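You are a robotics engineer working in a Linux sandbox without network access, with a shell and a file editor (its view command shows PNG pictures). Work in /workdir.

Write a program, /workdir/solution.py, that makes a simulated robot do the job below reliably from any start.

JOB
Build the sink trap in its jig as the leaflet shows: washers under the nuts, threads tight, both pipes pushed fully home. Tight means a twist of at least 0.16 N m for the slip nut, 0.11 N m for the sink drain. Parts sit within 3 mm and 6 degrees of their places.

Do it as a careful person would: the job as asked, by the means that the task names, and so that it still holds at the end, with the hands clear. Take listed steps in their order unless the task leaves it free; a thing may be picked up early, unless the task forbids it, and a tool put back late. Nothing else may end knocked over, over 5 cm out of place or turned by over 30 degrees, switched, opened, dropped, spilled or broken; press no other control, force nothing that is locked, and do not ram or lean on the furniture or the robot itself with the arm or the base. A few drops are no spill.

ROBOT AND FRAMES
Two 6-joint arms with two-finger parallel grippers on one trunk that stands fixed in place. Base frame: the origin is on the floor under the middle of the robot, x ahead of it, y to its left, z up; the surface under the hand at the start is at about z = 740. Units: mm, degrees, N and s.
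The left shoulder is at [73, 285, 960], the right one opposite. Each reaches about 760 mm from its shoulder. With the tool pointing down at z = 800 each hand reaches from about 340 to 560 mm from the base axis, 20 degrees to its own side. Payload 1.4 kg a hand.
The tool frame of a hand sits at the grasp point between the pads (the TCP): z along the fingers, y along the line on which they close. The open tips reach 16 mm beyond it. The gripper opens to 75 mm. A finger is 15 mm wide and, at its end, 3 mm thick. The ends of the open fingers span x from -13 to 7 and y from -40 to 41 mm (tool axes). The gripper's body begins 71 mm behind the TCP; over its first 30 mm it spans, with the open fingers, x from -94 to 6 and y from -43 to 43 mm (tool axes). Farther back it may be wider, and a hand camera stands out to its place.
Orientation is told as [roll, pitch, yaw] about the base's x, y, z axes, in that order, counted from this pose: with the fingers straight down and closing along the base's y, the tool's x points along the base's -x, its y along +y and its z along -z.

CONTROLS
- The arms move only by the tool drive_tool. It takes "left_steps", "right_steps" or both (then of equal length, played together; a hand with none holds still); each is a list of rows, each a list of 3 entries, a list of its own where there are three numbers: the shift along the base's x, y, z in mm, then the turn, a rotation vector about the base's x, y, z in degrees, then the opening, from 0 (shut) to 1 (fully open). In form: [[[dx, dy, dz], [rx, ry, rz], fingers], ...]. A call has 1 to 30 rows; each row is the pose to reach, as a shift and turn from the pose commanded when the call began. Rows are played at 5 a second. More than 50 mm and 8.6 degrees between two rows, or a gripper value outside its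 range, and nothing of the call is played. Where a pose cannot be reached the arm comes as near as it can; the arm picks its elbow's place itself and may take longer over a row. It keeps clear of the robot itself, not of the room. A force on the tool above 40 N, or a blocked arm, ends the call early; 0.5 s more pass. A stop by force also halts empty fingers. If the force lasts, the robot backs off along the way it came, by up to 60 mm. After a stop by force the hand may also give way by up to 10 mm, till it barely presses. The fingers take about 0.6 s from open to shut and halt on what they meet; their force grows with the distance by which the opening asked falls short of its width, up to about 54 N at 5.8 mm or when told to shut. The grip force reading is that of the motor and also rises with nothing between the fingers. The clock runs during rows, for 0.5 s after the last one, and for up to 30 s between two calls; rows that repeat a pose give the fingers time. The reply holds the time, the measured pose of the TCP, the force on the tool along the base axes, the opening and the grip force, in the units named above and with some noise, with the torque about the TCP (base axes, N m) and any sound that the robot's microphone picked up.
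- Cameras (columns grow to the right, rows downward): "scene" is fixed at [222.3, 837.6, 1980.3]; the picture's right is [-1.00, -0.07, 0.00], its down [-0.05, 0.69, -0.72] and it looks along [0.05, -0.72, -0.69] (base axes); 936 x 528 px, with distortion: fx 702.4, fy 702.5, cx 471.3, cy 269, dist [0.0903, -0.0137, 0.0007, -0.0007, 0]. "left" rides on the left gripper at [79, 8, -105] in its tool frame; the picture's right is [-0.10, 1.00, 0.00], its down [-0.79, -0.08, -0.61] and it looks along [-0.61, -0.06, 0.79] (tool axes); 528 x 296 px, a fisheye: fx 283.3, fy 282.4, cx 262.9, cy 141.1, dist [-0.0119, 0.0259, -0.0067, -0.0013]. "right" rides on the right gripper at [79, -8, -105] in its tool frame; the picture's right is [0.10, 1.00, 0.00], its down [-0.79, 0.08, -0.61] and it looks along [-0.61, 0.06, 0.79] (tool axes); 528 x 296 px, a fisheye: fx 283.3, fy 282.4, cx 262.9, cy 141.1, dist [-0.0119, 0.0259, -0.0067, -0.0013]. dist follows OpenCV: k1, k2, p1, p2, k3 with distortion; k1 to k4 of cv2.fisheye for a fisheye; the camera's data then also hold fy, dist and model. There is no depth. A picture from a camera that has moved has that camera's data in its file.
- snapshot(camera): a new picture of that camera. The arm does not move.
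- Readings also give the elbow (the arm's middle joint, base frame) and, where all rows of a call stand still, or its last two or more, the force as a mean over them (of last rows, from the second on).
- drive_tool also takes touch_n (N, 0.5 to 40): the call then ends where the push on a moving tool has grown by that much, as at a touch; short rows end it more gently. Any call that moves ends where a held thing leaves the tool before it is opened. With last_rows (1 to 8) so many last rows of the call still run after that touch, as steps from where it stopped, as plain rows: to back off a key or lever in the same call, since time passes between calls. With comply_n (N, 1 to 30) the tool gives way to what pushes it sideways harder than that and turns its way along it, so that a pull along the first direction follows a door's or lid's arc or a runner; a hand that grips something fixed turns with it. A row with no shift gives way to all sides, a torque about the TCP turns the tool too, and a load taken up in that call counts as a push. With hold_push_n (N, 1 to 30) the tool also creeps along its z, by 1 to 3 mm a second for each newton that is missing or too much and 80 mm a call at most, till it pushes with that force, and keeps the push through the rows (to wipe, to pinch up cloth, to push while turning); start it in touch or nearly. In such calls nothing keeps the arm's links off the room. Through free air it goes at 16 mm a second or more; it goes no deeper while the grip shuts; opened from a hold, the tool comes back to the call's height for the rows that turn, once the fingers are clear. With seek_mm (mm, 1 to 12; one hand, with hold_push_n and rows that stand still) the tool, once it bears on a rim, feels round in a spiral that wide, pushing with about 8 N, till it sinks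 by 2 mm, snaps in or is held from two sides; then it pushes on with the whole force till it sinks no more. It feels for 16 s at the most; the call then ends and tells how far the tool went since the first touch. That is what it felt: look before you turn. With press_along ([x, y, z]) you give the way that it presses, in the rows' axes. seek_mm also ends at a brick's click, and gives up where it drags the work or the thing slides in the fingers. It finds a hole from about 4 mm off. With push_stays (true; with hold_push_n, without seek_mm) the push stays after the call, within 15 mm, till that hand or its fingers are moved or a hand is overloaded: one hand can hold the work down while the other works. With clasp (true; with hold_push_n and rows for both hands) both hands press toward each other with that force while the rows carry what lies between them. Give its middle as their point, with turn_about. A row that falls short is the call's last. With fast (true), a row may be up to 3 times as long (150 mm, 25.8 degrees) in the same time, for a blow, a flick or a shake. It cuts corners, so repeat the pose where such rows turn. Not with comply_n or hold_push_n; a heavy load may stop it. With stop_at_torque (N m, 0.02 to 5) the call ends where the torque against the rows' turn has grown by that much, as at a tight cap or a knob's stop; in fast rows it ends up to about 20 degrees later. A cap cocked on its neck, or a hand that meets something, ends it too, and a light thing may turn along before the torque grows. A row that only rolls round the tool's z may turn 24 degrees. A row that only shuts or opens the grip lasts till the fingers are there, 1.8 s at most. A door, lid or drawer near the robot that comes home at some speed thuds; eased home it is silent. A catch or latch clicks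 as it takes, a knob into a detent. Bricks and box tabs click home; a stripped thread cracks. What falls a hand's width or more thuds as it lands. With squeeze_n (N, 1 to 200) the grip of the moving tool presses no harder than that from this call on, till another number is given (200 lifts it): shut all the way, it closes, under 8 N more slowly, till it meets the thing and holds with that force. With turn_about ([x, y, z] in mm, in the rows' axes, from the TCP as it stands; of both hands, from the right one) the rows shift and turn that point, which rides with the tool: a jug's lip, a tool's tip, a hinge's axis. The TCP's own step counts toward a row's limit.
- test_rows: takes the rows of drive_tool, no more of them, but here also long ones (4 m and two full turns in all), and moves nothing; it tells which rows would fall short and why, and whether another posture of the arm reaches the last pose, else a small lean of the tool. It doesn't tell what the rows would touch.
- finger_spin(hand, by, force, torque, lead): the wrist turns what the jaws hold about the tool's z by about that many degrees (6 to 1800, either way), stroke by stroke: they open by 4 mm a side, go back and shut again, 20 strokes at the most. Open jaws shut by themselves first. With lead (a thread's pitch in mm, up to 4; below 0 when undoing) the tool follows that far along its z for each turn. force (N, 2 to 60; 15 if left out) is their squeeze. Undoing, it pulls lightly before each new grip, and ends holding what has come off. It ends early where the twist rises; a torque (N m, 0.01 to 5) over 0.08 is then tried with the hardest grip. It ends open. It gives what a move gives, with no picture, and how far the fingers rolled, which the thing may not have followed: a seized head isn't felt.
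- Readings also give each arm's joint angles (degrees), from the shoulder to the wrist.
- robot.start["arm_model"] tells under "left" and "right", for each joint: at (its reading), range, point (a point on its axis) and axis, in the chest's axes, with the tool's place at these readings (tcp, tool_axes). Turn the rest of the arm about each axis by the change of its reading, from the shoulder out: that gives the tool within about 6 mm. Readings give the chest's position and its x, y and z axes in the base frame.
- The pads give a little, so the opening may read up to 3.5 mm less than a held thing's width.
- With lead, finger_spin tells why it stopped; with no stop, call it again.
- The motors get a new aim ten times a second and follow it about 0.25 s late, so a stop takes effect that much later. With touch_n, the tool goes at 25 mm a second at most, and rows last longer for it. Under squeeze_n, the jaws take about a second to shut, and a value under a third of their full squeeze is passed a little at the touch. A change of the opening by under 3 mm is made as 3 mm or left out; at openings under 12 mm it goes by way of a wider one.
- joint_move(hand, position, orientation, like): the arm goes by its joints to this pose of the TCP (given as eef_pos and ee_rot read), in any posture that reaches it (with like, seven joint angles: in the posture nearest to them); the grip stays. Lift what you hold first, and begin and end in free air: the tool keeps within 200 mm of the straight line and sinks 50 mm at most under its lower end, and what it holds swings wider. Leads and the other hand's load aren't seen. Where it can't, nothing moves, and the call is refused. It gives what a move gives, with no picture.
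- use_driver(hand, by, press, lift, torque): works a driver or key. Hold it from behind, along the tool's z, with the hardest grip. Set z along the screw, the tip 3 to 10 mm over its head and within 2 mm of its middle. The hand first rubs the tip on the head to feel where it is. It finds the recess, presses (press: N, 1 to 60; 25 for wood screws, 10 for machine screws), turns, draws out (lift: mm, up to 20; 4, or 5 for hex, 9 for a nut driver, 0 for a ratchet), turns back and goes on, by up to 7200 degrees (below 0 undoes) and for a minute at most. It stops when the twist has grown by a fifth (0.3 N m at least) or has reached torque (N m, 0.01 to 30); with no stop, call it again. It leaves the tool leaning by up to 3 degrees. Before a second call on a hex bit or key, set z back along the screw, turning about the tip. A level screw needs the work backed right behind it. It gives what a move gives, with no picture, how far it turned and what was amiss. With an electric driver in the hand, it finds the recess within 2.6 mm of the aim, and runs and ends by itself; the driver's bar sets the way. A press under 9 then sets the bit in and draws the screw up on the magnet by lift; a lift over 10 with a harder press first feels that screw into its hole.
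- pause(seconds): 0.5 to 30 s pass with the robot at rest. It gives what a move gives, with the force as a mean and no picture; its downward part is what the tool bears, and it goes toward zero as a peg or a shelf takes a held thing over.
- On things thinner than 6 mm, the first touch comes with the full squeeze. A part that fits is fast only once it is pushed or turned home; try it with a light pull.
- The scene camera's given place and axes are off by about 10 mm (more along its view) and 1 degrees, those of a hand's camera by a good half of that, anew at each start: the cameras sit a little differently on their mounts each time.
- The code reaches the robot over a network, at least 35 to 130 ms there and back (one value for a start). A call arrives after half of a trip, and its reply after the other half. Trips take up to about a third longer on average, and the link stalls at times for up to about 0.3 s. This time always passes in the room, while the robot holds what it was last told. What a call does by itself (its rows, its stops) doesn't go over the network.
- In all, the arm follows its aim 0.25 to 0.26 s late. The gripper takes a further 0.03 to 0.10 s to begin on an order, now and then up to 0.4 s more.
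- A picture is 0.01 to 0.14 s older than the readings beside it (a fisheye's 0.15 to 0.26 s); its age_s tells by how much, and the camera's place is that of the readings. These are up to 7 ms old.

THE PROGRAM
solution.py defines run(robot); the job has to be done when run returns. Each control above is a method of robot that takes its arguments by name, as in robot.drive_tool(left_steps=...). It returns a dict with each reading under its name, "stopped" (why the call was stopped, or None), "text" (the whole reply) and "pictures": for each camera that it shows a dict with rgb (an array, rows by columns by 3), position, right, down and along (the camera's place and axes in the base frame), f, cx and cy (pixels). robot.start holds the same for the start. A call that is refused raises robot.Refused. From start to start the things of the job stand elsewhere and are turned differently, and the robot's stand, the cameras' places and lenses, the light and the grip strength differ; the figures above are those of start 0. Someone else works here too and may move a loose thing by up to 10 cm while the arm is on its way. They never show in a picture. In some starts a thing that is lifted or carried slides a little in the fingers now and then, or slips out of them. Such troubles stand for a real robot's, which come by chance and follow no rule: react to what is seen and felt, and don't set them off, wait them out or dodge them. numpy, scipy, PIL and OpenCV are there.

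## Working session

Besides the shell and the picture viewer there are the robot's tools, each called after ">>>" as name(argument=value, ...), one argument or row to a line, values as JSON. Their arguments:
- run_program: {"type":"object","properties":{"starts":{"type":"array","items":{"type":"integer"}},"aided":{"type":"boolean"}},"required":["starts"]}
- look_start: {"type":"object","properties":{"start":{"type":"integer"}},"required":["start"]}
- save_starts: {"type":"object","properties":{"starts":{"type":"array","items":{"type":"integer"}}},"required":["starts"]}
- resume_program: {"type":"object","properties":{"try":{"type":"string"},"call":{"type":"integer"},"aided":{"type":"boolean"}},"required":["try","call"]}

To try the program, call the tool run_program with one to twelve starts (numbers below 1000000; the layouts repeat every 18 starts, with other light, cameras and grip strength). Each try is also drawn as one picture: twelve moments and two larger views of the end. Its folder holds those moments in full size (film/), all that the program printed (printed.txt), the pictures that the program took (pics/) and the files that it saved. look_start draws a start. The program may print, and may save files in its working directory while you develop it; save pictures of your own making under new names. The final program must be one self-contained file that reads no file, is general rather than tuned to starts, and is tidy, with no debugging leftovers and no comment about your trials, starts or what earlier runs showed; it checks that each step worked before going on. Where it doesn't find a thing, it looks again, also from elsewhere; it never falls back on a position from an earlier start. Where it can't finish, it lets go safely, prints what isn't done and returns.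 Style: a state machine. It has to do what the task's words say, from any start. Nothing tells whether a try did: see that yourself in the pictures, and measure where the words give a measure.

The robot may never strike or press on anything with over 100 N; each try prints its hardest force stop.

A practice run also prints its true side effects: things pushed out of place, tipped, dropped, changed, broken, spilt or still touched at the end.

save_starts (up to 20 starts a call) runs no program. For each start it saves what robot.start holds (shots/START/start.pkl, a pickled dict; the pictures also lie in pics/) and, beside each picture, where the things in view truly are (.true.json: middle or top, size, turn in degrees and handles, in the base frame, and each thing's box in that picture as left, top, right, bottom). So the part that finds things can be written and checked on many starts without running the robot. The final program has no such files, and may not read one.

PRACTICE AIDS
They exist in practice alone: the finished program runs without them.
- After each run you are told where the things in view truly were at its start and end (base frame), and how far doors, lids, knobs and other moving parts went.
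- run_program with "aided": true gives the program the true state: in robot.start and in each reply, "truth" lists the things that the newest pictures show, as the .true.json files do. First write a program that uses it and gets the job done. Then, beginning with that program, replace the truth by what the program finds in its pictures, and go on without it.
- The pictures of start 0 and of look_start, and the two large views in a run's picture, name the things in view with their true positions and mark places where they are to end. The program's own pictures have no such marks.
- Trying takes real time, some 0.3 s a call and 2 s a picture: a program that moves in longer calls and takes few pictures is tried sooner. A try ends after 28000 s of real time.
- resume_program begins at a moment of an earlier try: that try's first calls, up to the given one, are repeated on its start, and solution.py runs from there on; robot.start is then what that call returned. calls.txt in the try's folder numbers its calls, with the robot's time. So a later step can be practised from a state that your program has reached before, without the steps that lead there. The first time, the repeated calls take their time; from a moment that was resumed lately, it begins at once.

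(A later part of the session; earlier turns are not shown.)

```bash
cd /workdir/src; cat q_mate.py
```

```text
# ---------------------------------------------------------------- fitting a part

NEAR_THREAD, JAMMED = -11.5, -4.5  # depths: at which a thread may catch, and short of which a part that no longer turns is not home
STROKES = (30, 50, 70, 90, 120, 150)  # degrees
PROBES = ((0, 0), (0, 0), (1, 0), (-1, 0), (0, 0.7), (0, -0.7), (1.9, 0), (-1.9, 0), (2.9, 0), (-2.9, 0), (4, 0), (-4, 0),
          (1, 0.7), (-1, -0.7), (1, -0.7), (-1, 0.7))  # mm along and across the line of sight


def wrist_lever(arm, q):
    """How far, horizontally, the fingertips are from the wrist."""
    frames = arm.links.frames(q)
    return np.linalg.norm((frames[-1] - frames[3])[..., :2, 3], axis=-1)


class Mating:
    """A hand that brings the part in it to its place. Depths count along the way in, and are zero at home."""

    def __init__(self, bench, part, move):
        self.bench, self.part, self.move, self.arm = bench, part, move, move.arm
        self.like = move.tool @ inv(move.grip)
        self.gauge, self.near = Gauge(bench, self.arm, part.base), False
        self.aside, self.slant = np.zeros(3), IDENTITY

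    def home(self):
        return likeness(self.part, self.part.goal(), self.like)

    def way(self):
        return self.home()[:3, :3] @ self.part.way

    def pose(self):
        return self.arm.tool() @ self.arm.hold

    def mouth(self):
        return apply(self.pose(), self.part.mouth)

    def offset(self):
        """The part's depth, how far it is off to the side, and its tilt."""
        off, way = self.mouth() - apply(self.home(), self.part.mouth) - self.aside, self.way()
        return off @ way, norm(np.cross(off, way)), angle_between(self.pose()[:3, :3] @ self.part.way, way)

    def tool_at(self, depth):
        """The tool's pose with the part at a depth, set aside and slanted as is wanted at present."""
        home = self.home()
        return shift(depth * self.way() + self.aside) @ about(apply(home, self.part.mouth), self.slant) @ home @ inv(self.arm.hold)

    def aim(self, across, along):
        part = self.part
        return Aim(apply(self.arm.hold, part.mouth), self.way(), across, along, tilt=1.5, spin=8.0 if part.is_round else 1.5)

    def hover(self, depth, across, along):
        return self.arm.settle(self.tool_at(depth), self.aim(across, along))

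    def advance(self, depth, force=0.0, step=2.5, across=0.5, along=0.7, patience=2):
        """Work the part in by taps till it is at a depth or goes no farther. Returns the depth reached."""
        arm, aim, idle = self.arm, self.aim(across, along), 0
        deepest = here = self.offset()[0]
        while here < depth - 0.5 and idle < patience:
            miss, point = aim.miss(arm.tool(), self.tool_at(min(depth + along, here + step)))
            stopped = arm.tap(arm.best_change(miss, point, aim.weights), arm.load_for(point, force * self.way()), free=False)
            checked(stopped, 'fitting the ' + self.part.name)
            here = self.offset()[0]
            idle, deepest = 0 if here > deepest + 0.4 else idle + 1, max(deepest, here)
            note('mate', self, 'advance %.0f' % force)
        return here

    def look(self, touched=False):
        support = self.gauge.look(touched)
        note('mate', self, 'look')
        if is_empty(self.arm) or support[self.part] < 0.3:
            raise Trouble('the %s has slipped' % self.part.name)

    def bring(self):
        bench, arm = self.bench, self.arm
        bench.park(arm.other)
        bench.go(arm, arm.links.joints(self.tool_at(-self.part.run)))
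        self.near, arm.heard, arm.other.heard = True, '', ''
        for again in (False, True, True):
            self.look(again)
            if self.gauge.sees_trap():
                return
        raise Trouble('the %s is not to be seen' % self.part.base.name)

    def misses_seal(self):
        """Whether the seal that belongs under the part has gone."""
        seal = self.part.seal
        return self.gauge.in_view.get(seal, 0) > 40 and self.gauge.support[seal] < 0.15

    def line_up(self, across, short=3.0):
        """Bring the part to just short of where it goes in."""
        if self.offset()[0] < -self.part.entry - short - 6:
            self.hover(-self.part.entry - short - 4, 1.2, 2.5)
            self.look()
        for _ in range(3):
            self.hover(-self.part.entry - short, across, 1.8)
            self.look()
            if self.offset()[1] < 1.4 * across:
                break

    def enter(self, across, least, askew=90.0):
        """Get the part `least` mm into its opening. Whenever the rim stops it or turns it askew, try a little to one side."""
        inside, outward = least - self.part.entry, self.across_view()
        for attempt, (ahead, beside) in enumerate(PROBES):
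            self.aside = ahead * outward + beside * np.cross(self.way(), outward)
            self.line_up(across)
            for along in (2.0, 1.0):
                self.advance(inside + 1.5, step=4.0, across=across, along=along)
                self.look(True)
                depth, off, tilt = self.offset()
                if depth > inside and tilt < askew + 0.25 * attempt:
                    return
                if depth > inside or off > 1.6 * across:
                    break
        raise Trouble('the %s does not go in' % self.part.name)

    def across_view(self):
        """The direction across the way in that leads away from the camera; along it the camera judges worst."""
        ray = self.mouth() - (self.arm.tool() @ self.arm.seat)[:3, 3]
        return unit(ray - ray @ self.way() * self.way())

    def pose_for(self, aside, lead, depth):
        """Set the part aside and slant it, so that the edge toward `lead` goes ahead by as many degrees as that is long."""
        self.aside, self.slant = aside, turn(np.cross(lead, self.way()))
        return self.tool_at(depth)

    def wriggle(self, steps, push):
        """Shake the part through poses, given as for pose_for, of which the last is a straight one."""
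        goals, forces = [self.pose_for(*step) for step in steps], [push * self.way()] * len(steps)
        checked(self.arm.shake(goals, self.mouth(), forces), 'fitting the ' + self.part.name)
        self.look(True)

    def hook_on(self, push):
        """Get a ring over the end of a pipe, which leaves it less play than the camera can make out.

        It comes slanted and set aside, so that its leading edge passes outside the pipe. Then it is drawn back till
        that edge lies against the pipe, and righted.
        """
        arm, entry, sides = self.arm, self.part.entry, np.outer((1, -1), self.across_view())
        Q = arm.links.joints(np.array([self.pose_for(2.5 * side, 12 * side, -entry - 4) for side in sides]))
        room = gaps(arm_balls(arm, Q, hand_balls(arm.side, arm.opening)), self.bench.obstacles(arm))
        side = sides[np.argmin(posture_cost(Q, -90) + 10 * np.maximum(8 - room, 0) - 20 * sides[:, 2])]
        note('log', 'hook', side @ sides[0], side, room, joint_margin(Q))
        self.pose_for(2.5 * side, 12 * side, -entry)
        self.line_up(0.8, 7.0)
        self.advance(0.5 - entry, step=3.0, across=0.8, along=1.0)
        steps = ((2.5, 12, 1), (1, 12, 3), (-1, 11, 4), (-2.5, 8, 5), (-2, 4, 7), (-1, 0, 9), (0, 0, 11))
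        self.wriggle([(aside * side, slant * side, depth - entry) for aside, slant, depth in steps], push)

    def all_round(self):
        """Directions all round the way in, with none at the beginning and the end."""
        return np.pad([apply(turn(angle * self.way()), self.across_view()) for angle in range(0, 360, 72)], ((1, 1), (0, 0)))

    def rub_on(self, depth, pushes):
        """Till a ring has come to a depth, rub it round on the rim. Held straight, it takes a thread without jolting the trap."""
        for push in pushes:
            here, forces = self.offset()[0], 2.5 * self.all_round() + push * self.way()
            if here < depth:
                note('log', 'rub', push)
                goals = [self.pose_for(np.zeros(3), np.zeros(3), here + 4)] * len(forces)
                checked(self.arm.shake(goals, self.mouth(), forces), 'fitting the ' + self.part.name)
                self.look(True)

    def rock_on(self, depth, push, slants):
        """Till a ring has come to a depth, rock it round and round, so that it slips off the rim that it may sit on."""
        for slant in slants:
            here = self.offset()[0]
            if here < depth:
                note('log', 'rock', slant)
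                self.wriggle([(-0.3 * slant * side, slant * side, here + 4) for side in self.all_round()], push)
        return self.offset()[0] > depth

    def slide(self, depth):
        """Move a ring along the pipe that it is on, without drawing it toward the pipe's middle."""
        off = self.mouth() - apply(self.home(), self.part.mouth)
        self.aside = off - off @ self.way() * self.way()
        self.advance(depth, across=0.8, patience=3)
        self.look(True)

    def work_in(self):
        """Get a pipe through nut and washer, which leave it less play than the camera can make out.

        It is set down leaning outward, so that one edge dips into the nut, and is then rubbed outward till that edge
        meets the wall of the hole. Under its push the bend rolls outward to its stop, and stays there.
        Where the pipe sticks, it is rubbed and rocked to and fro, in both directions by turns.
        """
        arm, bend, side = self.arm, self.part.base, np.sign(self.part.place[0, 3])
        outward, sideways = side * bend.goal()[:3, 0], side * bend.goal()[:3, 1]
        self.aside, self.slant = -2.5 * outward, turn((ROLL + 5 - side * bend.deviation()[4]) * sideways)
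        self.line_up(1.0, 6.0)
        if not self.gauge.sees_trap():
            raise Trouble('the %s is not to be seen' % bend.name)
        for force in (0.0, 1.0, 2.0):
            if self.advance(3 - self.part.entry, force, step=4.0, across=1.0, along=1.5) > 1 - self.part.entry:
                break
        self.confirm(-3 - self.part.entry)
        self.aside, depth, idle = np.zeros(3), self.offset()[0], 0
        while depth < -5 and idle < 6:
            lean = np.interp(depth, (-32, -26, -20), (5, 2.5, -1.5)) * sideways
            rolled = about(apply(bend.pose, bend.pivot), turn((ROLL - side * bend.deviation()[4]) * sideways))
            rubs = np.outer((0, 2, 4, 4, 0), (depth < -21) * outward)
            if idle:
                rubs = np.outer((-2, -4, -1, 2, 4, 1, 0), outward if idle % 2 else sideways)
            goals = []
            for rub in rubs:
                self.slant = turn(lean + 0.6 * (idle > 0) * np.cross(UP, rub))
                goals.append(rolled @ self.tool_at(depth + 8))
            checked(arm.shake(goals, self.mouth(), rubs + (3 + idle) * self.way()), 'fitting the ' + self.part.name)
            note('log', 'shaken', idle)
            self.confirm()
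            depth, idle = self.offset()[0], 0 if self.offset()[0] > depth + 2 else idle + 1
        self.slant = IDENTITY

    def confirm(self, depth=-np.inf):
        self.look(True)
        if self.offset()[1] > 9.5:
            raise Trouble('the %s has missed its place' % self.part.name)
        if self.offset()[0] < depth:
            raise Trouble('the %s sticks on its way in' % self.part.name)

    def back_out(self):
        """Draw the part away again, unless it may have caught its thread and would take the trap along."""
        if not self.near or self.arm.held is not self.part:
            return
        if self.part.how == SCREWED_ON and self.offset()[0] > NEAR_THREAD and self.offset()[1] < 5:
            self.keep_hold()
        else:
            self.arm.glide(shift(min(-self.part.run - self.offset()[0], 0) * self.way()) @ self.arm.tool(), pace=6)

    def keep_hold(self):
        """Count the part as standing in the trap, with the hand still on it."""
        self.arm.relax()
        self.part.mark(True, spun(shift(self.offset()[0] * self.way()) @ self.home(), self.pose()))
        self.arm.held = None

    def release(self):
        """Let go, and watch where the part comes to rest."""
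        arm, part = self.arm, self.part
        arm.relax()
        part.mark(True, self.pose())
        arm.grip(self.move.opening)
        arm.held = None
        gauge = Gauge(self.bench, arm, part, DROPPED)
        for distance in (15.0, BACK_OFF - 15.0):
            checked(arm.glide(drawn_back(arm.tool(), distance)), 'leaving the ' + part.name)
            gauge.look()
        note('released', self, gauge.support[part])


class Grasp:
    """A hand at a part that is already in the trap. Spins are degrees about the part's axis, counted from `grip`."""
    PLAY = 13.0
    FIRM, TIGHT = 0.24, 0.36  # N m, as read with the friction of the joints

    def __init__(self, bench, part, arm, grip, width, stroke=0.0):
        self.bench, self.part, self.arm, self.grip, self.width, self.stroke = bench, part, arm, grip, width, stroke
        self.bend, self.gauge = bench.parts[0], Gauge(bench, arm, part)

    @classmethod
    def best(cls, bench, part, strokes=(0,), closing=(0, 0, 0), to_put_back=False):
        """The grasp with which a hand can most easily bear down on the part, and turn it by one of the strokes.

        If a direction is given, the fingers are to close along that.
        """
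        options, pads = [], apply(part.grips, [PAD])[:, 0]
        for arm in bench.arms:
            obstacles = bench.obstacles(arm, part, as_parked=True)
            tools = part.pose @ part.spins @ part.grips[:, None]
            Q = arm.links.joints(tools)
            costs = posture_cost(Q, 8) + 0.02 * travel(arm.q, Q) + 0.15 * wrist_lever(arm, Q) + bench.distaste(arm, Q)
            costs += 4 * np.maximum(6 - joint_margin(arm.links.joints(drawn_back(tools))), 0)
            costs += (part.grip_costs + 2 * np.hypot(pads[:, 0], pads[:, 1]))[:, None]
            costs += 300 * np.linalg.norm(np.cross(tools[..., :3, 1], closing), axis=-1)
            if to_put_back:
                costs += np.minimum(posture_cost(arm.links.joints(part.goal() @ part.spins @ part.grips[:, None])).min(1), 500)[:, None]
            for g in np.flatnonzero(np.isfinite(costs).any(1)):
                reached = np.isfinite(costs[g])
                room = gaps(arm_balls(arm, Q[g, reached], hand_balls(arm.side, part.widths[g] + cls.PLAY)), obstacles)
                costs[g, reached] += np.where(room > 2.0, 4 * np.maximum(7 - room, 0), np.inf)
            for stroke in strokes:
                worst = np.max([np.roll(costs, k, 1) for k in range(stroke // 10 + 1)], 0) + 3000 / max(stroke, 10)
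                g, s = np.unravel_index(np.argmin(worst), worst.shape)
                options.append((worst[g, s], arm, part.spins[s] @ part.grips[g], part.widths[g], stroke))
        cost, *grasp = min(options, key=lambda option: option[0])
        note('log', 'grasp', cost, grasp[0].name, angle_between((part.pose @ grasp[1])[:3, 2], -UP), *grasp[2:])
        if np.isinf(cost):
            raise Trouble('there is no room to take hold of the ' + part.name)
        return cls(bench, part, *grasp)

    def tool_at(self, spin=0.0):
        return self.part.pose @ rot_z(spin) @ self.grip

    def swing_to(self, spin, force=None):
        checked(self.arm.glide(self.tool_at(spin), 16.0, inv(self.grip)[:3, 3], force), 'turning the ' + self.part.name)

    def come(self):
        """Bring the open hand round the part: straight, if it is close by and nothing is in the way."""
        bench, arm = self.bench, self.arm
        for hand in bench.arms:
            if self.part.distance(apply(hand.tool(), [PAD]))[0] < 35:
                hand.grip(min(hand.opening + self.PLAY, FULL_OPENING))
                way = arm.links.joints(np.array([blend(hand.tool(), self.tool_at(), share) for share in np.linspace(0.2, 1, 8)]))
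                balls = arm_balls(arm, way, hand_balls(arm.side, self.width + self.PLAY))
                if hand is arm and joint_margin(way).min() > 2 and gaps(balls, bench.obstacles(arm)).min() > 1.0:
                    return
                checked(hand.glide(drawn_back(hand.tool())), 'leaving the ' + self.part.name)
        bench.park(arm.other)
        stand_off(bench, Move('hold', arm, self.tool_at(), opening=self.width + self.PLAY))
        self.gauge.look(True)
        checked(arm.glide(drawn_back(self.tool_at(), 20)), 'reaching for the ' + self.part.name)
        arm.settle(drawn_back(self.tool_at(), 20), Aim(PAD, arm.tool()[:3, 2], across=2.5, along=4.0, tilt=3.0))
        self.gauge.look()

    def take_hold(self, squeeze, spin=0.0):
        arm = self.arm
        arm.grip(self.width + self.PLAY)
        self.swing_to(spin)
        if self.gauge.look(True)[self.part] < 0.3 and self.part in self.gauge.in_view:
            raise Trouble('the %s is not to be seen between the fingers' % self.part.name)
        arm.settle(self.tool_at(spin), Aim(PAD, across=2.5, along=2.0, tilt=3.0, spin=10.0 if self.part.is_round else 2.0), tries=5)
        arm.grip(0.0, squeeze)
        if not max(self.width - 7, 1.5) < arm.opening < self.width + 4:
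            raise Trouble('the fingers did not close on the ' + self.part.name)

    def turn(self, stroke, squeeze, push):
        """Make one stroke down the thread. Returns the twist that it took."""
        self.take_hold(squeeze)
        for spin in np.linspace(0, -stroke, (stroke + 49) // 50 + 1)[1:]:
            self.swing_to(spin, -push * UP)
            twist = self.arm.torque[2]
            note('log', 'stroke', spin, 'depth', self.part.misfit()[0], 'twist', self.arm.torque[2], 'w', self.arm.opening)
            if twist > self.FIRM:
                break
        self.arm.relax()
        return twist

    def screw_down(self):
        """Turn the part, with a squeeze under which the fingers slip on a tight one. Returns whether it has got tight."""
        twists = self.part.twists
        for turned in range(0, 1700 + 4 * self.stroke, self.stroke):
            firm = [twist for twist in twists[-4:] if twist > self.FIRM]
            if len(firm) == 4 or (len(firm) > 1 and max(firm) > self.TIGHT):
                return True
            if firm:
                twists.append(self.turn(20, 17.0 * 1.3 ** (len(firm) - 1), 0.0))
            else:
                twists.append(self.turn(self.stroke, 17.0, 2.5 * (turned < 500 or self.part.misfit()[0] < -4)))
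        return False

    def screw_off(self):
        """Undo all strokes that were made, and one more. The fingers stay shut on the part."""
        for _ in range(len(self.part.twists) + 1):
            self.take_hold(35.0, -self.stroke)
            self.swing_to(0.0)
            self.arm.relax()
            note('log', 'undone', self.part.misfit()[0])
        self.look()

    def watch_roll(self):
        """The bend rolls in the jig when the hand moves what is fixed to it; work out how far it has."""
        centre, axis = apply(self.bend.pose, self.bend.pivot), self.bench.jig.pose[:3, 1]
        levers = [apply(tool, PAD) - centre for tool in (self.tool_at(), self.arm.tool())]
        self.bend.pose = about(centre, swing(*(levers if self.part.is_round else np.cross(levers, axis)))) @ self.bend.pose
        self.look()

    def look(self):
        """Look at the part while the fingers are shut on it."""
        self.gauge.look(True)
        self.grip = inv(self.part.pose) @ self.arm.tool()

    def align(self):
        """Turn the part about its axis till it points the right way, with more twist whenever it hardly follows."""
        arm, part, twist, before = self.arm, self.part, 0.0, np.inf
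        for _ in range(8):
            spin = as_nudge(inv(part.place) @ part.local)[5]
            note('log', 'spin', spin)
            if abs(spin) < 0.8:
                break
            twist, before = twist + 0.14 * (spin / before > 0.75), spin
            if twist and abs(spin) < 5:
                arm.play(np.linspace(arm.command, arm.pressing(part.pose[:3, 3], 0 * UP, -np.sign(spin) * twist * UP), 3)[1:])
                arm.relax()
            else:
                arm.settle(self.tool_at(-spin), Aim(inv(self.grip)[:3, 3], across=1.0, along=2.0, tilt=2.0, spin=0.6), tries=4)
            part.pose = spun(part.pose, arm.tool() @ inv(self.grip))
            self.watch_roll()

    def push(self):
        """Push the part down ever harder, the hardest pushes only briefly. Returns whether it has snapped home."""
        arm, part = self.arm, self.part
        for force in np.arange(4.0, 41.0, 4.0):
            snapped = any('snap' in hand.heard for hand in self.bench.arms)
            command = arm.pressing(apply(part.pose, 15 * UP), -force * part.pose[:3, 2])
            if arm.can_keep(command):
                arm.play(np.linspace(arm.command, command, 4)[1:])
            elif not snapped:
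                arm.play([command, command, arm.command], rest=0)
            note('log', 'push', force, arm.can_keep(command), arm.force.round(0), arm.torque, part.misfit()[0], difference(self.tool_at(), arm.tool()).round(1))
            if snapped:
                break
            if force in (8.0, 16.0):
                self.watch_roll()
        arm.relax(rows=5)
        if any('snap' in hand.heard for hand in self.bench.arms):
            part.make_fast()
        self.watch_roll()
        return part.fast

    def straighten(self):
        """Stand the trap upright in the jig."""
        arm, bend = self.arm, self.bend
        for _ in range(4):
            righting = np.cross(UP, self.bench.jig.pose[:3, :2] @ self.bench.righting())
            note('log', 'roll', righting @ self.bench.jig.pose[:3, :2])
            if norm(righting if self.part.is_round else righting @ self.bench.jig.pose[:3, 1]) < 0.6:
                break
            goal = about(apply(bend.pose, bend.pivot), turn(righting)) @ arm.tool()
            arm.settle(goal, Aim(PAD, across=0.8, along=1.0, tilt=2.0), tries=5)
            self.watch_roll()

    def shove(self, lean):
        """Tip the trap with one open finger, toward a direction by as many degrees as that is long.

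        The wrist would give way first, so the push is raised whenever a tap gets the hand hardly any farther.
        """
        arm, way, centre = self.arm, unit(lean), apply(self.bend.pose, self.bend.pivot)
        self.swing_to(0.0)
        self.gauge.look()
        tipping = about(centre, turn(np.cross(UP, lean)))
        goal = shift((arm.opening - self.width) / 2 * way) @ tipping @ self.tool_at()
        aim, force, before = Aim(PAD, way, across=2.0, along=0.6), 0.0, np.inf
        while force < 3.0:
            miss, point = aim.miss(arm.tool(), goal)
            left = miss[:3] @ way
            note('log', 'shove', left, force, miss.round(1))
            if left < 0.5:
                break
            force, before = force + 0.25 * (before - left < 0.3 * min(left, 4.0)), min(before, left)
            miss[:3] -= max(left - 4.0, 0) * way
            checked(arm.tap(arm.best_change(miss, point, aim.weights), arm.load_for(point, force * way), free=False), 'righting the trap')
        arm.relax()
        self.bend.pose = tipping @ self.bend.pose
        checked(arm.glide(shift(-5 * way) @ arm.tool()), 'leaving the ' + self.part.name)

    def slide(self, distance):
        """Move the part along its way in."""
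        arm, part = self.arm, self.part
        way, before = part.pose[:3, :3] @ part.way, apply(arm.tool(), PAD)
        arm.settle(shift(distance * way) @ arm.tool(), Aim(PAD, way, across=1.0, along=0.4, tilt=2.0))
        part.pose = shift((apply(arm.tool(), PAD) - before) @ way * way) @ part.pose
        note('log', 'slid', distance, (apply(arm.tool(), PAD) - before) @ way)

    def take_out(self):
        """Count the part as being in the hand again, and draw it out of the trap."""
        arm, part = self.arm, self.part
        away = -(part.run + part.misfit()[0]) * part.goal()[:3, :3] @ part.way
        part.mark(False, part.pose)
        part.twists = []
        arm.held, arm.hold, arm.width = part, inv(arm.tool()) @ part.pose, self.width
        checked(arm.glide(shift(away) @ arm.tool(), pace=6), 'taking out the ' + part.name)

    def let_go(self):
        self.arm.grip(self.width + self.PLAY)
        checked(self.arm.glide(drawn_back(self.arm.tool())), 'leaving the ' + self.part.name)
        self.gauge.look(True)


def take_grasp(bench, part, squeeze, to_put_back=False):
    grasp = Grasp.best(bench, part, to_put_back=to_put_back)
    grasp.come()
    grasp.take_hold(squeeze)
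    grasp.look()
    return grasp


def watch(bench, part, doubt):
    """Look at a fitted part till it has been seen from two sides. Returns the share of the views that showed it."""
    if not part.could_be_there():
        part.local = likeness(part, part.place, part.local)
    eyes, seen, local = [], 0, part.local
    for _ in range(4):
        arm = bench.aim_at(part.middle, eyes, max(170.0, 2.7 * part.shape.radius))
        if arm is not None:
            eyes.append((arm.tool() @ arm.seat)[:3, 3])
            if Gauge(bench, arm, part, doubt * 0.6 ** seen).look()[part] > 0.45 and part.could_be_there():
                seen, local = seen + 1, part.local
            note('watched', part, seen)
            part.local = local
        if seen == 2:
            break
    return seen / max(len(eyes), 1)


def find_askew(bench, part):
    """Look for a ring that may lie at any slant in its place, or stand on edge. Returns whether it was found there."""
    def match(pose):
        return sum(silhouette_match(p, part, inv(p.pose) @ pose, in_camera(p, others), 8.0)[0] for p in pictures)

    place, others = apply(part.goal(), part.shape.middle), [other for other in bench.parts if other.fitted and not other.is_soft]
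    pictures = bench.look_at(place, 3)
    guesses = [shift(place + 4 * UP) @ rot_z(yaw) @ rot_x(tilt) @ shift(-part.shape.middle)
               for tilt in range(5, 90, 10) for yaw in range(0, 360, 15)]
    score, pose = max((bench.judge(part, guess, pictures, 8.0) for guess in sorted(guesses, key=match)[-4:]), key=lambda one: one[0])
    note('log', 'askew', score, angle_between(pose[:3, 2], UP), heading(pose[:3, 2]))
    if score > 0.5:
        part.pose = pose
    return score > 0.5


def watch_flange(bench, flange):
    """Find where on its pipe the flange hangs, from views square to the pipe. Returns whether it was to be seen."""
    pipe, depths = flange.base, np.arange(-36, 40, 0.4)
    places, eyes, matches = flange.place @ shift([-FLANGE_PLAY, 0, 0] + np.outer(depths, flange.way)), [], []
    flange.local = places[np.argmin(np.abs(depths - flange.misfit()[0]))]
    for _ in range(5):
        arm = bench.aim_at(apply(flange.goal(), flange.shape.middle), eyes, square_to=flange.goal()[:3, 2])
        if arm is None:
            continue
        eyes.append((arm.tool() @ arm.seat)[:3, 3])
        gauge = Gauge(bench, arm, flange, DROPPED)
        if gauge.look(True)[pipe] < 0.45:
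            continue
        seen = inv(arm.tool() @ arm.seat) @ pipe.pose
        outlines = [Outline(gauge.picture, FLANGE, seen @ place, [(WALL_ARM, seen)]) for place in places]
        if np.median([outline.count for outline in outlines]) > 40:
            matches.append([outline.match_at(seen @ place, np.zeros((1, 2)))[0] * (outline.count > 20)
                            for outline, place in zip(outlines, places)])
            match = np.mean(matches, 0)
            best = np.argmax(match)
            flange.local = places[best]
            note('log', 'flange', depths[np.argmax(matches[-1])], depths[best], match[best], match[np.abs(depths - depths[best]) > 3].max())
            note('watched', flange, len(matches))
            if len(matches) > 1 and match[best] > max(0.45, match[np.abs(depths - depths[best]) > 3].max() + 0.1):
                return True
    if matches:
        flange.local = places[best]
    return bool(matches) and match[best] > 0.45
```

```bash
cd /workdir/src; cat r_job.py o_gauge.py
```

```text
# ---------------------------------------------------------------- the job, as a state machine

class Job:
    """Each state is a method that returns the next state. Trouble in any of them leads to `recover`."""
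    PATIENCE = 9

    def __init__(self, robot):
        self.bench = Bench(robot)
        self.part = self.mating = self.move = self.trouble = None
        self.aside, self.thread_known, self.inspections, self.flange_shifts = False, False, 0, 0
        self.troubles, self.shoves, self.in_the_way = collections.Counter(), collections.Counter(), []

    def run(self, state):
        while state:
            note('state', self, state)
            try:
                state = state()
            except Trouble as trouble:
                note('log', 'TROUBLE', trouble)
                print('Trouble: %s.' % trouble)
                self.trouble = trouble
                self.troubles[self.part] += 1
                state = self.recover if self.troubles[self.part] < self.PATIENCE else self.give_up

    # -- finding things

    def survey(self):
        """Find the jig, and by it how the arms and their cameras truly stand."""
        bench = self.bench
        for arm in sorted(bench.arms, key=lambda arm: abs(arm.tool()[1, 3])):
            arm.jump(PARKED)
        bench.pictures += bench.sweep(Arm.look, offset=-7.0 * (self.troubles[None] % 3))
        bench.find_jig()
        for arm in bench.arms:
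            bench.study_jig(arm)
        bench.recalibrate()
        for picture in bench.pictures:
            bench.label(picture)
        return self.take_stock

    def take_stock(self):
        bench = self.bench
        bench.take_stock(bench.calibrated_pictures())
        bench.pictures = []
        if bench.missing():
            bench.take_stock(bench.sweep(bench.look, offset=-10.0))
        note('stock', bench)
        return self.foresee

    def foresee(self):
        """Note the parts that have to be moved aside before the trap is built."""
        bench = self.bench
        self.in_the_way = [part for part in bench.loose_parts()[::-1] if bench.is_on_site(part) or will_be_barred(bench, part)]
        note('log', 'IN THE WAY', [part.name for part in self.in_the_way])
        return self.choose

    def search(self):
        """Look for the part where it was last seen, and all over the table."""
        bench, part = self.bench, self.part
        pictures = [] if part.last_seen is None else bench.look_at(part.last_seen, 3, near=250.0)
        bench.take_stock(pictures + bench.sweep(bench.look, offset=bench.chance.uniform(-15, 5)))
        note('stock', bench)
        self.thread_known &= part.shape is not TAILPIECE
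        if part.pose is not None:
            return self.plan
        if part is bench.due():
            part.mark(True, part.goal())
        raise Trouble('the %s was not found' % part.name)

    def look_for_thread(self):
        find_thread(self.bench, self.part)
        self.thread_known = True
        return self.plan

    # -- getting a part to the trap

    def choose(self):
        """Turn to the next part of the leaflet, or to one that lies in its way."""
        bench = self.bench
        due = bench.due()
        if due is None:
            return self.inspect
        first = [part for part in [arm.held for arm in bench.arms] + self.in_the_way if part not in (None, due) and not part.fitted]
        self.part, self.aside, bench.shunned = (first + [due])[0], bool(first), []
        return self.examine if self.part.fitted else self.plan

    def plan(self):
        bench, part = self.bench, self.part
        if part.pose is None:
            return self.search
        if part.shape is TAILPIECE and not (self.thread_known or self.aside or bench.holder(part)):
            return self.look_for_thread
        moves = find_route(bench, part, self.aside)
        note('plan', part, moves)
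        if not moves:
            return self.make_room
        self.move = (moves[0].is_strained() and find_drag(bench, part)) or moves[0]
        self.aside |= bool(self.move.is_strained())  # such a grip is only good for bringing it nearer
        return self.bring if self.move.kind == 'place' else self.handle

    def make_room(self):
        """There is no way to handle the part. Move a neighbour away if that would help, or else draw the part out."""
        bench, part = self.bench, self.part
        if bench.holder(part):
            set_down(bench, bench.holder(part))
            raise Trouble('the %s was held awkwardly' % part.name)
        for other in bench.neighbours(part):
            if self.troubles[other] < 3 and find_route(bench, other, True) and find_route(bench, part, self.aside, [other]):
                self.part, self.aside = other, True
                return self.plan
        self.move = find_drag(bench, part)
        if self.move:
            return self.handle
        if self.aside:
            return self.leave_be
        raise Lost(part)

    def leave_be(self):
        self.in_the_way = [part for part in self.in_the_way if part is not self.part]
        return self.choose

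    def handle(self):
        {'pick': pick, 'drag': drag, 'pass': hand_over, 'put': put}[self.move.kind](self.bench, self.part, self.move)
        return self.leave_be if self.aside and self.move.kind == 'put' else self.plan

    def bring(self):
        self.mating = Mating(self.bench, self.part, self.move)
        self.mating.bring()
        if self.mating.misses_seal():
            self.part.seal.done = False
            raise Trouble('the %s has gone from under the %s' % (self.part.seal.name, self.part.name))
        return {CRADLED: self.cradle, DROPPED_IN: self.drop_in, SCREWED_ON: self.set_on_thread, PUSHED_IN: self.insert,
                SLID_ON: self.slide_on}[self.part.how]

    # -- fitting it

    def cradle(self):
        mating = self.mating
        mating.line_up(1.0)
        for depth in (-30, -5):
            checked(mating.arm.glide(mating.tool_at(depth)), 'lowering the ' + self.part.name)
        for force in (0, 6):
            mating.advance(3, force, across=1.0)
        mating.confirm(-4)
        mating.release()
        return self.examine

    def drop_in(self):
        mating = self.mating
        mating.enter(0.5, min(0.73 * self.part.entry, 5), askew=4.0)
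        mating.advance(0.5, 0.5)
        mating.release()
        return self.examine

    def set_on_thread(self):
        mating = self.mating
        if self.part.shape is NUT:
            mating.enter(0.5, self.part.entry + NEAR_THREAD - 0.5)
            mating.rub_on(-8.3, (1.5, 3.0))
        else:
            mating.hook_on(2.0)
        mating.rock_on(-8.3, 3.0, (5, 7))
        for force in (0, 4):
            mating.advance(0, force)
        mating.confirm(NEAR_THREAD)
        mating.keep_hold()
        return self.tighten

    def tighten(self):
        bench, part = self.bench, self.part
        grasp = Grasp.best(bench, part, STROKES)
        grasp.come()
        if grasp.screw_down():
            if part.misfit()[0] < JAMMED:
                return self.take_off
            part.make_fast()
        grasp.let_go()
        if part.fast:
            for other in bench.parts:  # a seal that still lies open may have been jolted out of its seat
                if other.seal and other.seal.done and not other.fitted:
                    other.seal.done = False
            return self.examine
        if max(part.twists) < Grasp.FIRM and part.misfit()[0] < -8:
            return self.take_out
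        raise Trouble('the %s does not get tight' % part.name)

    def take_off(self):
        """The part has jammed on its way down the thread, so something is wrong with its seal."""
        part = self.part
        grasp = Grasp.best(self.bench, part, STROKES)
        grasp.come()
        grasp.screw_off()
        grasp.take_out()
        part.seal.done = False
        raise Trouble('the %s has jammed' % part.name)

    def insert(self):
        mating = self.mating
        mating.work_in()
        mating.confirm(-12)
        mating.keep_hold()
        return self.push_home

    def push_home(self):
        grasp = take_grasp(self.bench, self.part, 200.0)
        if not self.part.is_round:
            grasp.align()
        if not grasp.push():
            raise Trouble('the %s does not go home' % self.part.name)
        if not self.part.is_round:
            grasp.align()
        grasp.straighten()
        grasp.let_go()
        return self.examine

    def slide_on(self):
        mating = self.mating
        mating.hook_on(0.5)
        if not mating.rock_on(4 - self.part.entry, 0.5, (7, 10)):
            raise Trouble('the %s does not go on' % self.part.name)
        for depth in (-15, 0):
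            mating.slide(depth)
        mating.confirm(-18)
        if mating.gauge.support[self.part.base] < 0.35:
            raise Trouble('the %s is not to be seen' % self.part.base.name)
        mating.release()
        return self.examine

    # -- checking it and setting it right

    def examine(self):
        """Look at the fitted part, and decide what it still needs."""
        part = self.part
        self.mating = None
        seen = part.fast or (watch_flange(self.bench, part) if part.how == SLID_ON else watch(self.bench, part, DROPPED))
        if not (find_askew(self.bench, part) if part.is_soft and seen < 1 else seen):
            part.lose(part.middle)
            raise Trouble('the %s is not in the trap' % part.name)
        note('examined', part)
        if part.how == SLID_ON and self.is_flange_off():
            return self.shift_flange
        if part.how == SCREWED_ON and not part.fast:
            return self.tighten
        if part.how == PUSHED_IN and not part.fast:
            return self.push_home
        if part.how in (CRADLED, DROPPED_IN) and not part.sits_right():
            return self.take_out
        part.done = True
        print('The %s is in place.' % part.name)
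        return self.choose

    def is_flange_off(self):
        return abs(self.part.misfit()[0]) > min(1.3 + 0.2 * self.flange_shifts, 2.3)

    def shift_flange(self):
        along = self.part.misfit()[0]
        self.flange_shifts += 1
        if self.flange_shifts > self.PATIENCE:
            raise Trouble('the %s does not stay in its place' % self.part.name)
        grasp = take_grasp(self.bench, self.part, 10.0)
        grasp.slide(-along - 0.5 * np.sign(along))
        grasp.let_go()
        return self.examine

    def take_out(self):
        take_grasp(self.bench, self.part, self.part.squeeze, to_put_back=self.part.misfit()[2] > 30).take_out()
        raise Trouble('the %s did not sit right' % self.part.name)

    def inspect(self):
        """Look at the whole trap: its wall arm may have swung, it may have come to lean, and the flange may have slid."""
        bench = self.bench
        bend, wall_arm, flange = map(bench.part, (BEND, WALL_ARM, FLANGE))
        self.inspections += 1
        self.part = bend
        for part in (wall_arm, bend):
            watch(bench, part, part.play)
            note('examined', part)
        if self.inspections < 6 and abs(wall_arm.deviation()[5]) > 1.2 + 0.3 * self.inspections:
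            return self.swing_back
        if self.inspections < 10 and self.leanings().max() > 0.42 + 0.06 * self.inspections:
            return self.stand_upright
        self.part = flange
        if not watch_flange(bench, flange):
            raise Trouble('the %s is not to be seen' % flange.name)
        note('examined', flange)
        return self.shift_flange if self.is_flange_off() else self.finish

    def swing_back(self):
        grasp = take_grasp(self.bench, self.bench.part(WALL_ARM), 200.0)
        grasp.align()
        grasp.let_go()
        return self.inspect

    def leanings(self):
        """How badly the trap leans along and across the jig."""
        return np.abs(self.bench.righting()) * (1.0, 0.75)

    def stand_upright(self):
        """Tip the trap along or across the jig, and by as much further as it will rock back: more each time."""
        bench, k = self.bench, np.argmax(self.leanings())
        lean, way = bench.righting()[k], bench.jig.pose[:3, k]
        note('log', 'lean', bench.righting())
        grasp = Grasp.best(bench, bench.part(DRAIN), closing=way)
        grasp.come()
        grasp.shove((lean + ROCKING[k][int(lean > 0)] + 0.25 * np.sign(lean) * self.shoves[k, lean > 0]) * way)
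        self.shoves[k, lean > 0] += 1
        grasp.let_go()
        return self.inspect

    # -- when things go wrong, and the end

    def recover(self):
        """Get the hands clear and see what they still hold."""
        bench, part = self.bench, self.part
        for arm in bench.arms:
            if travel(arm.joints(), PARKED) > 60:
                bench.shunned.append((arm, arm.joints()))
                arm.relax()
            if arm.held and is_empty(arm):
                arm.held = part.lose(apply(arm.tool(), PAD))
        if self.mating:
            self.mating, mating = None, self.mating
            mating.back_out()
        for arm in sorted(bench.arms, key=lambda arm: arm.held is not None):
            retreat(bench, arm)
        for arm in bench.arms:
            if arm.held and not sees_hold(bench, arm):
                set_down(bench, arm)
        if part is None:
            return self.take_stock if bench.jig.pose is not None else self.survey
        if part in bench.loose_parts() and not isinstance(self.trouble, Shifted):
            part.lose(part.middle)
        if part is not bench.due() and not self.aside:
            return self.choose
        if bench.holder(part) and self.troubles[part] % 3 == 2:  # put it down, to begin again with a fresh grip
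            self.aside = True
        return self.examine if part.fitted else self.plan

    def give_up(self):
        for arm in self.bench.arms:
            for step in (arm.relax, lambda: retreat(self.bench, arm), lambda: arm.held and set_down(self.bench, arm)):
                with contextlib.suppress(Trouble):
                    step()
        print('Gave up: %s.' % self.trouble)
        return self.finish

    def finish(self):
        for arm in self.bench.arms:
            with contextlib.suppress(Trouble):
                self.bench.park(arm)
        left = [part.name for part in self.bench.parts if not part.done]
        print('Not done: %s.' % ', '.join(left) if left else 'The trap is built.')


def run(robot):
    job = Job(robot)
    job.run(job.survey)


# ---------------------------------------------------------------- watching a hand at work

LOOSE = np.array([4.0, 4.0, 1.0, 1.2, 1.2, 3.0])  # doubts about a pose: shift, then turn
DROPPED = np.array([1.5, 1.5, 2.5, 4.0, 4.0, 1.5])
HANDED = np.array([4.0, 4.0, 4.0, 2.0, 2.0, 2.0])
GRIPPED = np.array([1.5, 0.3, 1.5, 0.7, 3.0, 0.7])
SQUASHED = np.array([0.0, 0.5, 0.0, 2.5, 0.0, 2.5])
SLID = np.array([5.0, 0.5, 5.0, 2.0, 10.0, 2.0])


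class Gauge:
    """Follows, picture by picture, how a hand and the part in it stand toward a target.

    It corrects the arm's joint angles, the pose of the part in the hand, and those of the target and all it sits on.
    """
    DRIFT = np.array([0.2, 0.25, 0.25, 0.5, 0.5, 0.5])

    def __init__(self, bench, arm, target=None, doubt=None, in_hand=GRIPPED):
        self.bench, self.arm, self.target = bench, arm, target
        self.doubts = {arm.held: np.maximum(in_hand, arm.held.is_soft * SQUASHED)} if arm.held else {}
        while isinstance(target, Part):
            self.doubts[target] = doubt if target is self.target and doubt is not None else target.play
            target = target.base if target.fitted else None
        self.first_doubt = np.diag(np.concatenate([self.DRIFT, *self.doubts.values()]) ** 2)
        self.doubt, self.support, self.in_view, self.picture = self.first_doubt, {}, {}, None

    def watched(self):
        standing = [self.bench.jig] + [part for part in self.bench.parts if part.fitted]
        return list(dict.fromkeys((standing if self.target in standing else []) + list(self.doubts)))

    def pose_of(self, thing, nudges):
        """A thing's pose once the nudges are made; a held thing's is in the tool's frame."""
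        T = nudges.get(thing, IDENTITY)
        if thing is self.arm.held:
            return about(np.array(TIP), T) @ self.arm.hold
        if isinstance(thing, Part) and thing.fitted:
            return self.pose_of(thing.base, nudges) @ thing.local @ about(thing.pivot, T)
        return about(thing.middle, T) @ thing.pose

    def sees_trap(self):
        """Whether the last picture bore out as much of the trap as it should have shown, or else of the jig."""
        standing = [thing for thing in self.in_view if isinstance(thing, Part) and thing.fitted] or set(self.in_view) & {self.bench.jig}
        return sum(self.in_view[thing] * (self.support[thing] - 0.45) for thing in standing) >= 0

    def look(self, touched=False):
        """Take a picture and learn from it. Returns the share of each thing's outline that it bears out."""
        arm, watched, bend = self.arm, self.watched(), self.bench.parts[0]
        for thing in self.doubts:
            thing.rein_in()
        picture = self.picture = self.bench.look(arm)
        q = arm.true_joints(picture.q, picture.lead)
        screens = in_camera(picture, self.bench.screens(arm, *watched))

        def nudges_of(x):
            return dict(zip(self.doubts, map(nudge, x[6:].reshape(-1, 6))))

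        def poses_of(x):
            into, nudges = inv(arm.links.tool(q + x[:6]) @ arm.seat), nudges_of(x)
            return [(inv(arm.seat) if thing is arm.held else into) @ self.pose_of(thing, nudges) for thing in watched]

        def outlines_at(x):
            placed = [(thing.shape, T) for thing, T in zip(watched, poses_of(x))]
            return [Outline(picture, *one, screens + [other for other in placed if other is not one]) for one in placed]

        def attempt(x, reaches, forgetting):
            prior = np.linalg.inv(self.doubt + forgetting * self.first_doubt)
            x, _ = fit(poses_of, outlines_at(x), prior, reaches, x)
            outlines = outlines_at(x)
            x, information = fit(poses_of, outlines, prior, (2, 2), x)
            return {thing: outline.support(T) for thing, outline, T in zip(watched, outlines, poses_of(x))}, x, information, outlines

        def merit(found):
            support, _, _, outlines = found
            weights = [np.sqrt(outline.count) * (1.0 if thing in self.doubts else 0.5) + 1e-6 for thing, outline in zip(watched, outlines)]
            return np.average(list(support.values()), weights=weights)

        best = attempt(np.zeros(len(self.doubt)), (4, 3), 0.6 if touched else 0.06)
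        if bend.done and bend in self.doubts and (touched or merit(best) < 0.85):  # the bend may have rolled
            rolls = np.array([-ROLL, 0, ROLL]) - bend.deviation()[4]
            found = max((attempt(roll * np.eye(len(self.doubt))[-2], (4, 3), 0.6) for roll in rolls if abs(roll) > 1.5), key=merit)
            if merit(found) > merit(best) + (0.0 if touched else 0.03):
                note('rolled', touched, merit(best), merit(found), found[1][-2] - best[1][-2])
                best = found
        for width in (1.0, 4.0, 2.0):
            weak = [thing for thing in (self.target, arm.held) if thing and best[0][thing] < 0.9 * max(self.support.get(thing, 1.0), 0.8)]
            if weak:
                outlines = [outline if thing in weak else None for thing, outline in zip(watched, outlines_at(best[1]))]
                found = attempt(sought(poses_of, outlines, width * self.first_doubt, best[1], self.bench.chance), (3,), width)
                jump = found[1] - best[1]
                if merit(found) > merit(best) + 0.03 + 0.004 * jump @ np.linalg.solve(self.first_doubt, jump):
                    best = found
        self.support, x, information, outlines = best
        self.in_view = {thing: outline.count for thing, outline in zip(watched, outlines) if outline.count > 20}
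        note('gauge', self, picture, outlines, poses_of(x), x)
        self.doubt, arm.drift = np.linalg.inv(information), arm.drift + x[:6]
        for thing, pose in reversed([(thing, self.pose_of(thing, nudges_of(x))) for thing in self.doubts]):
            if thing is arm.held:
                arm.hold = pose
            else:
                thing.pose = pose
        return self.support
```

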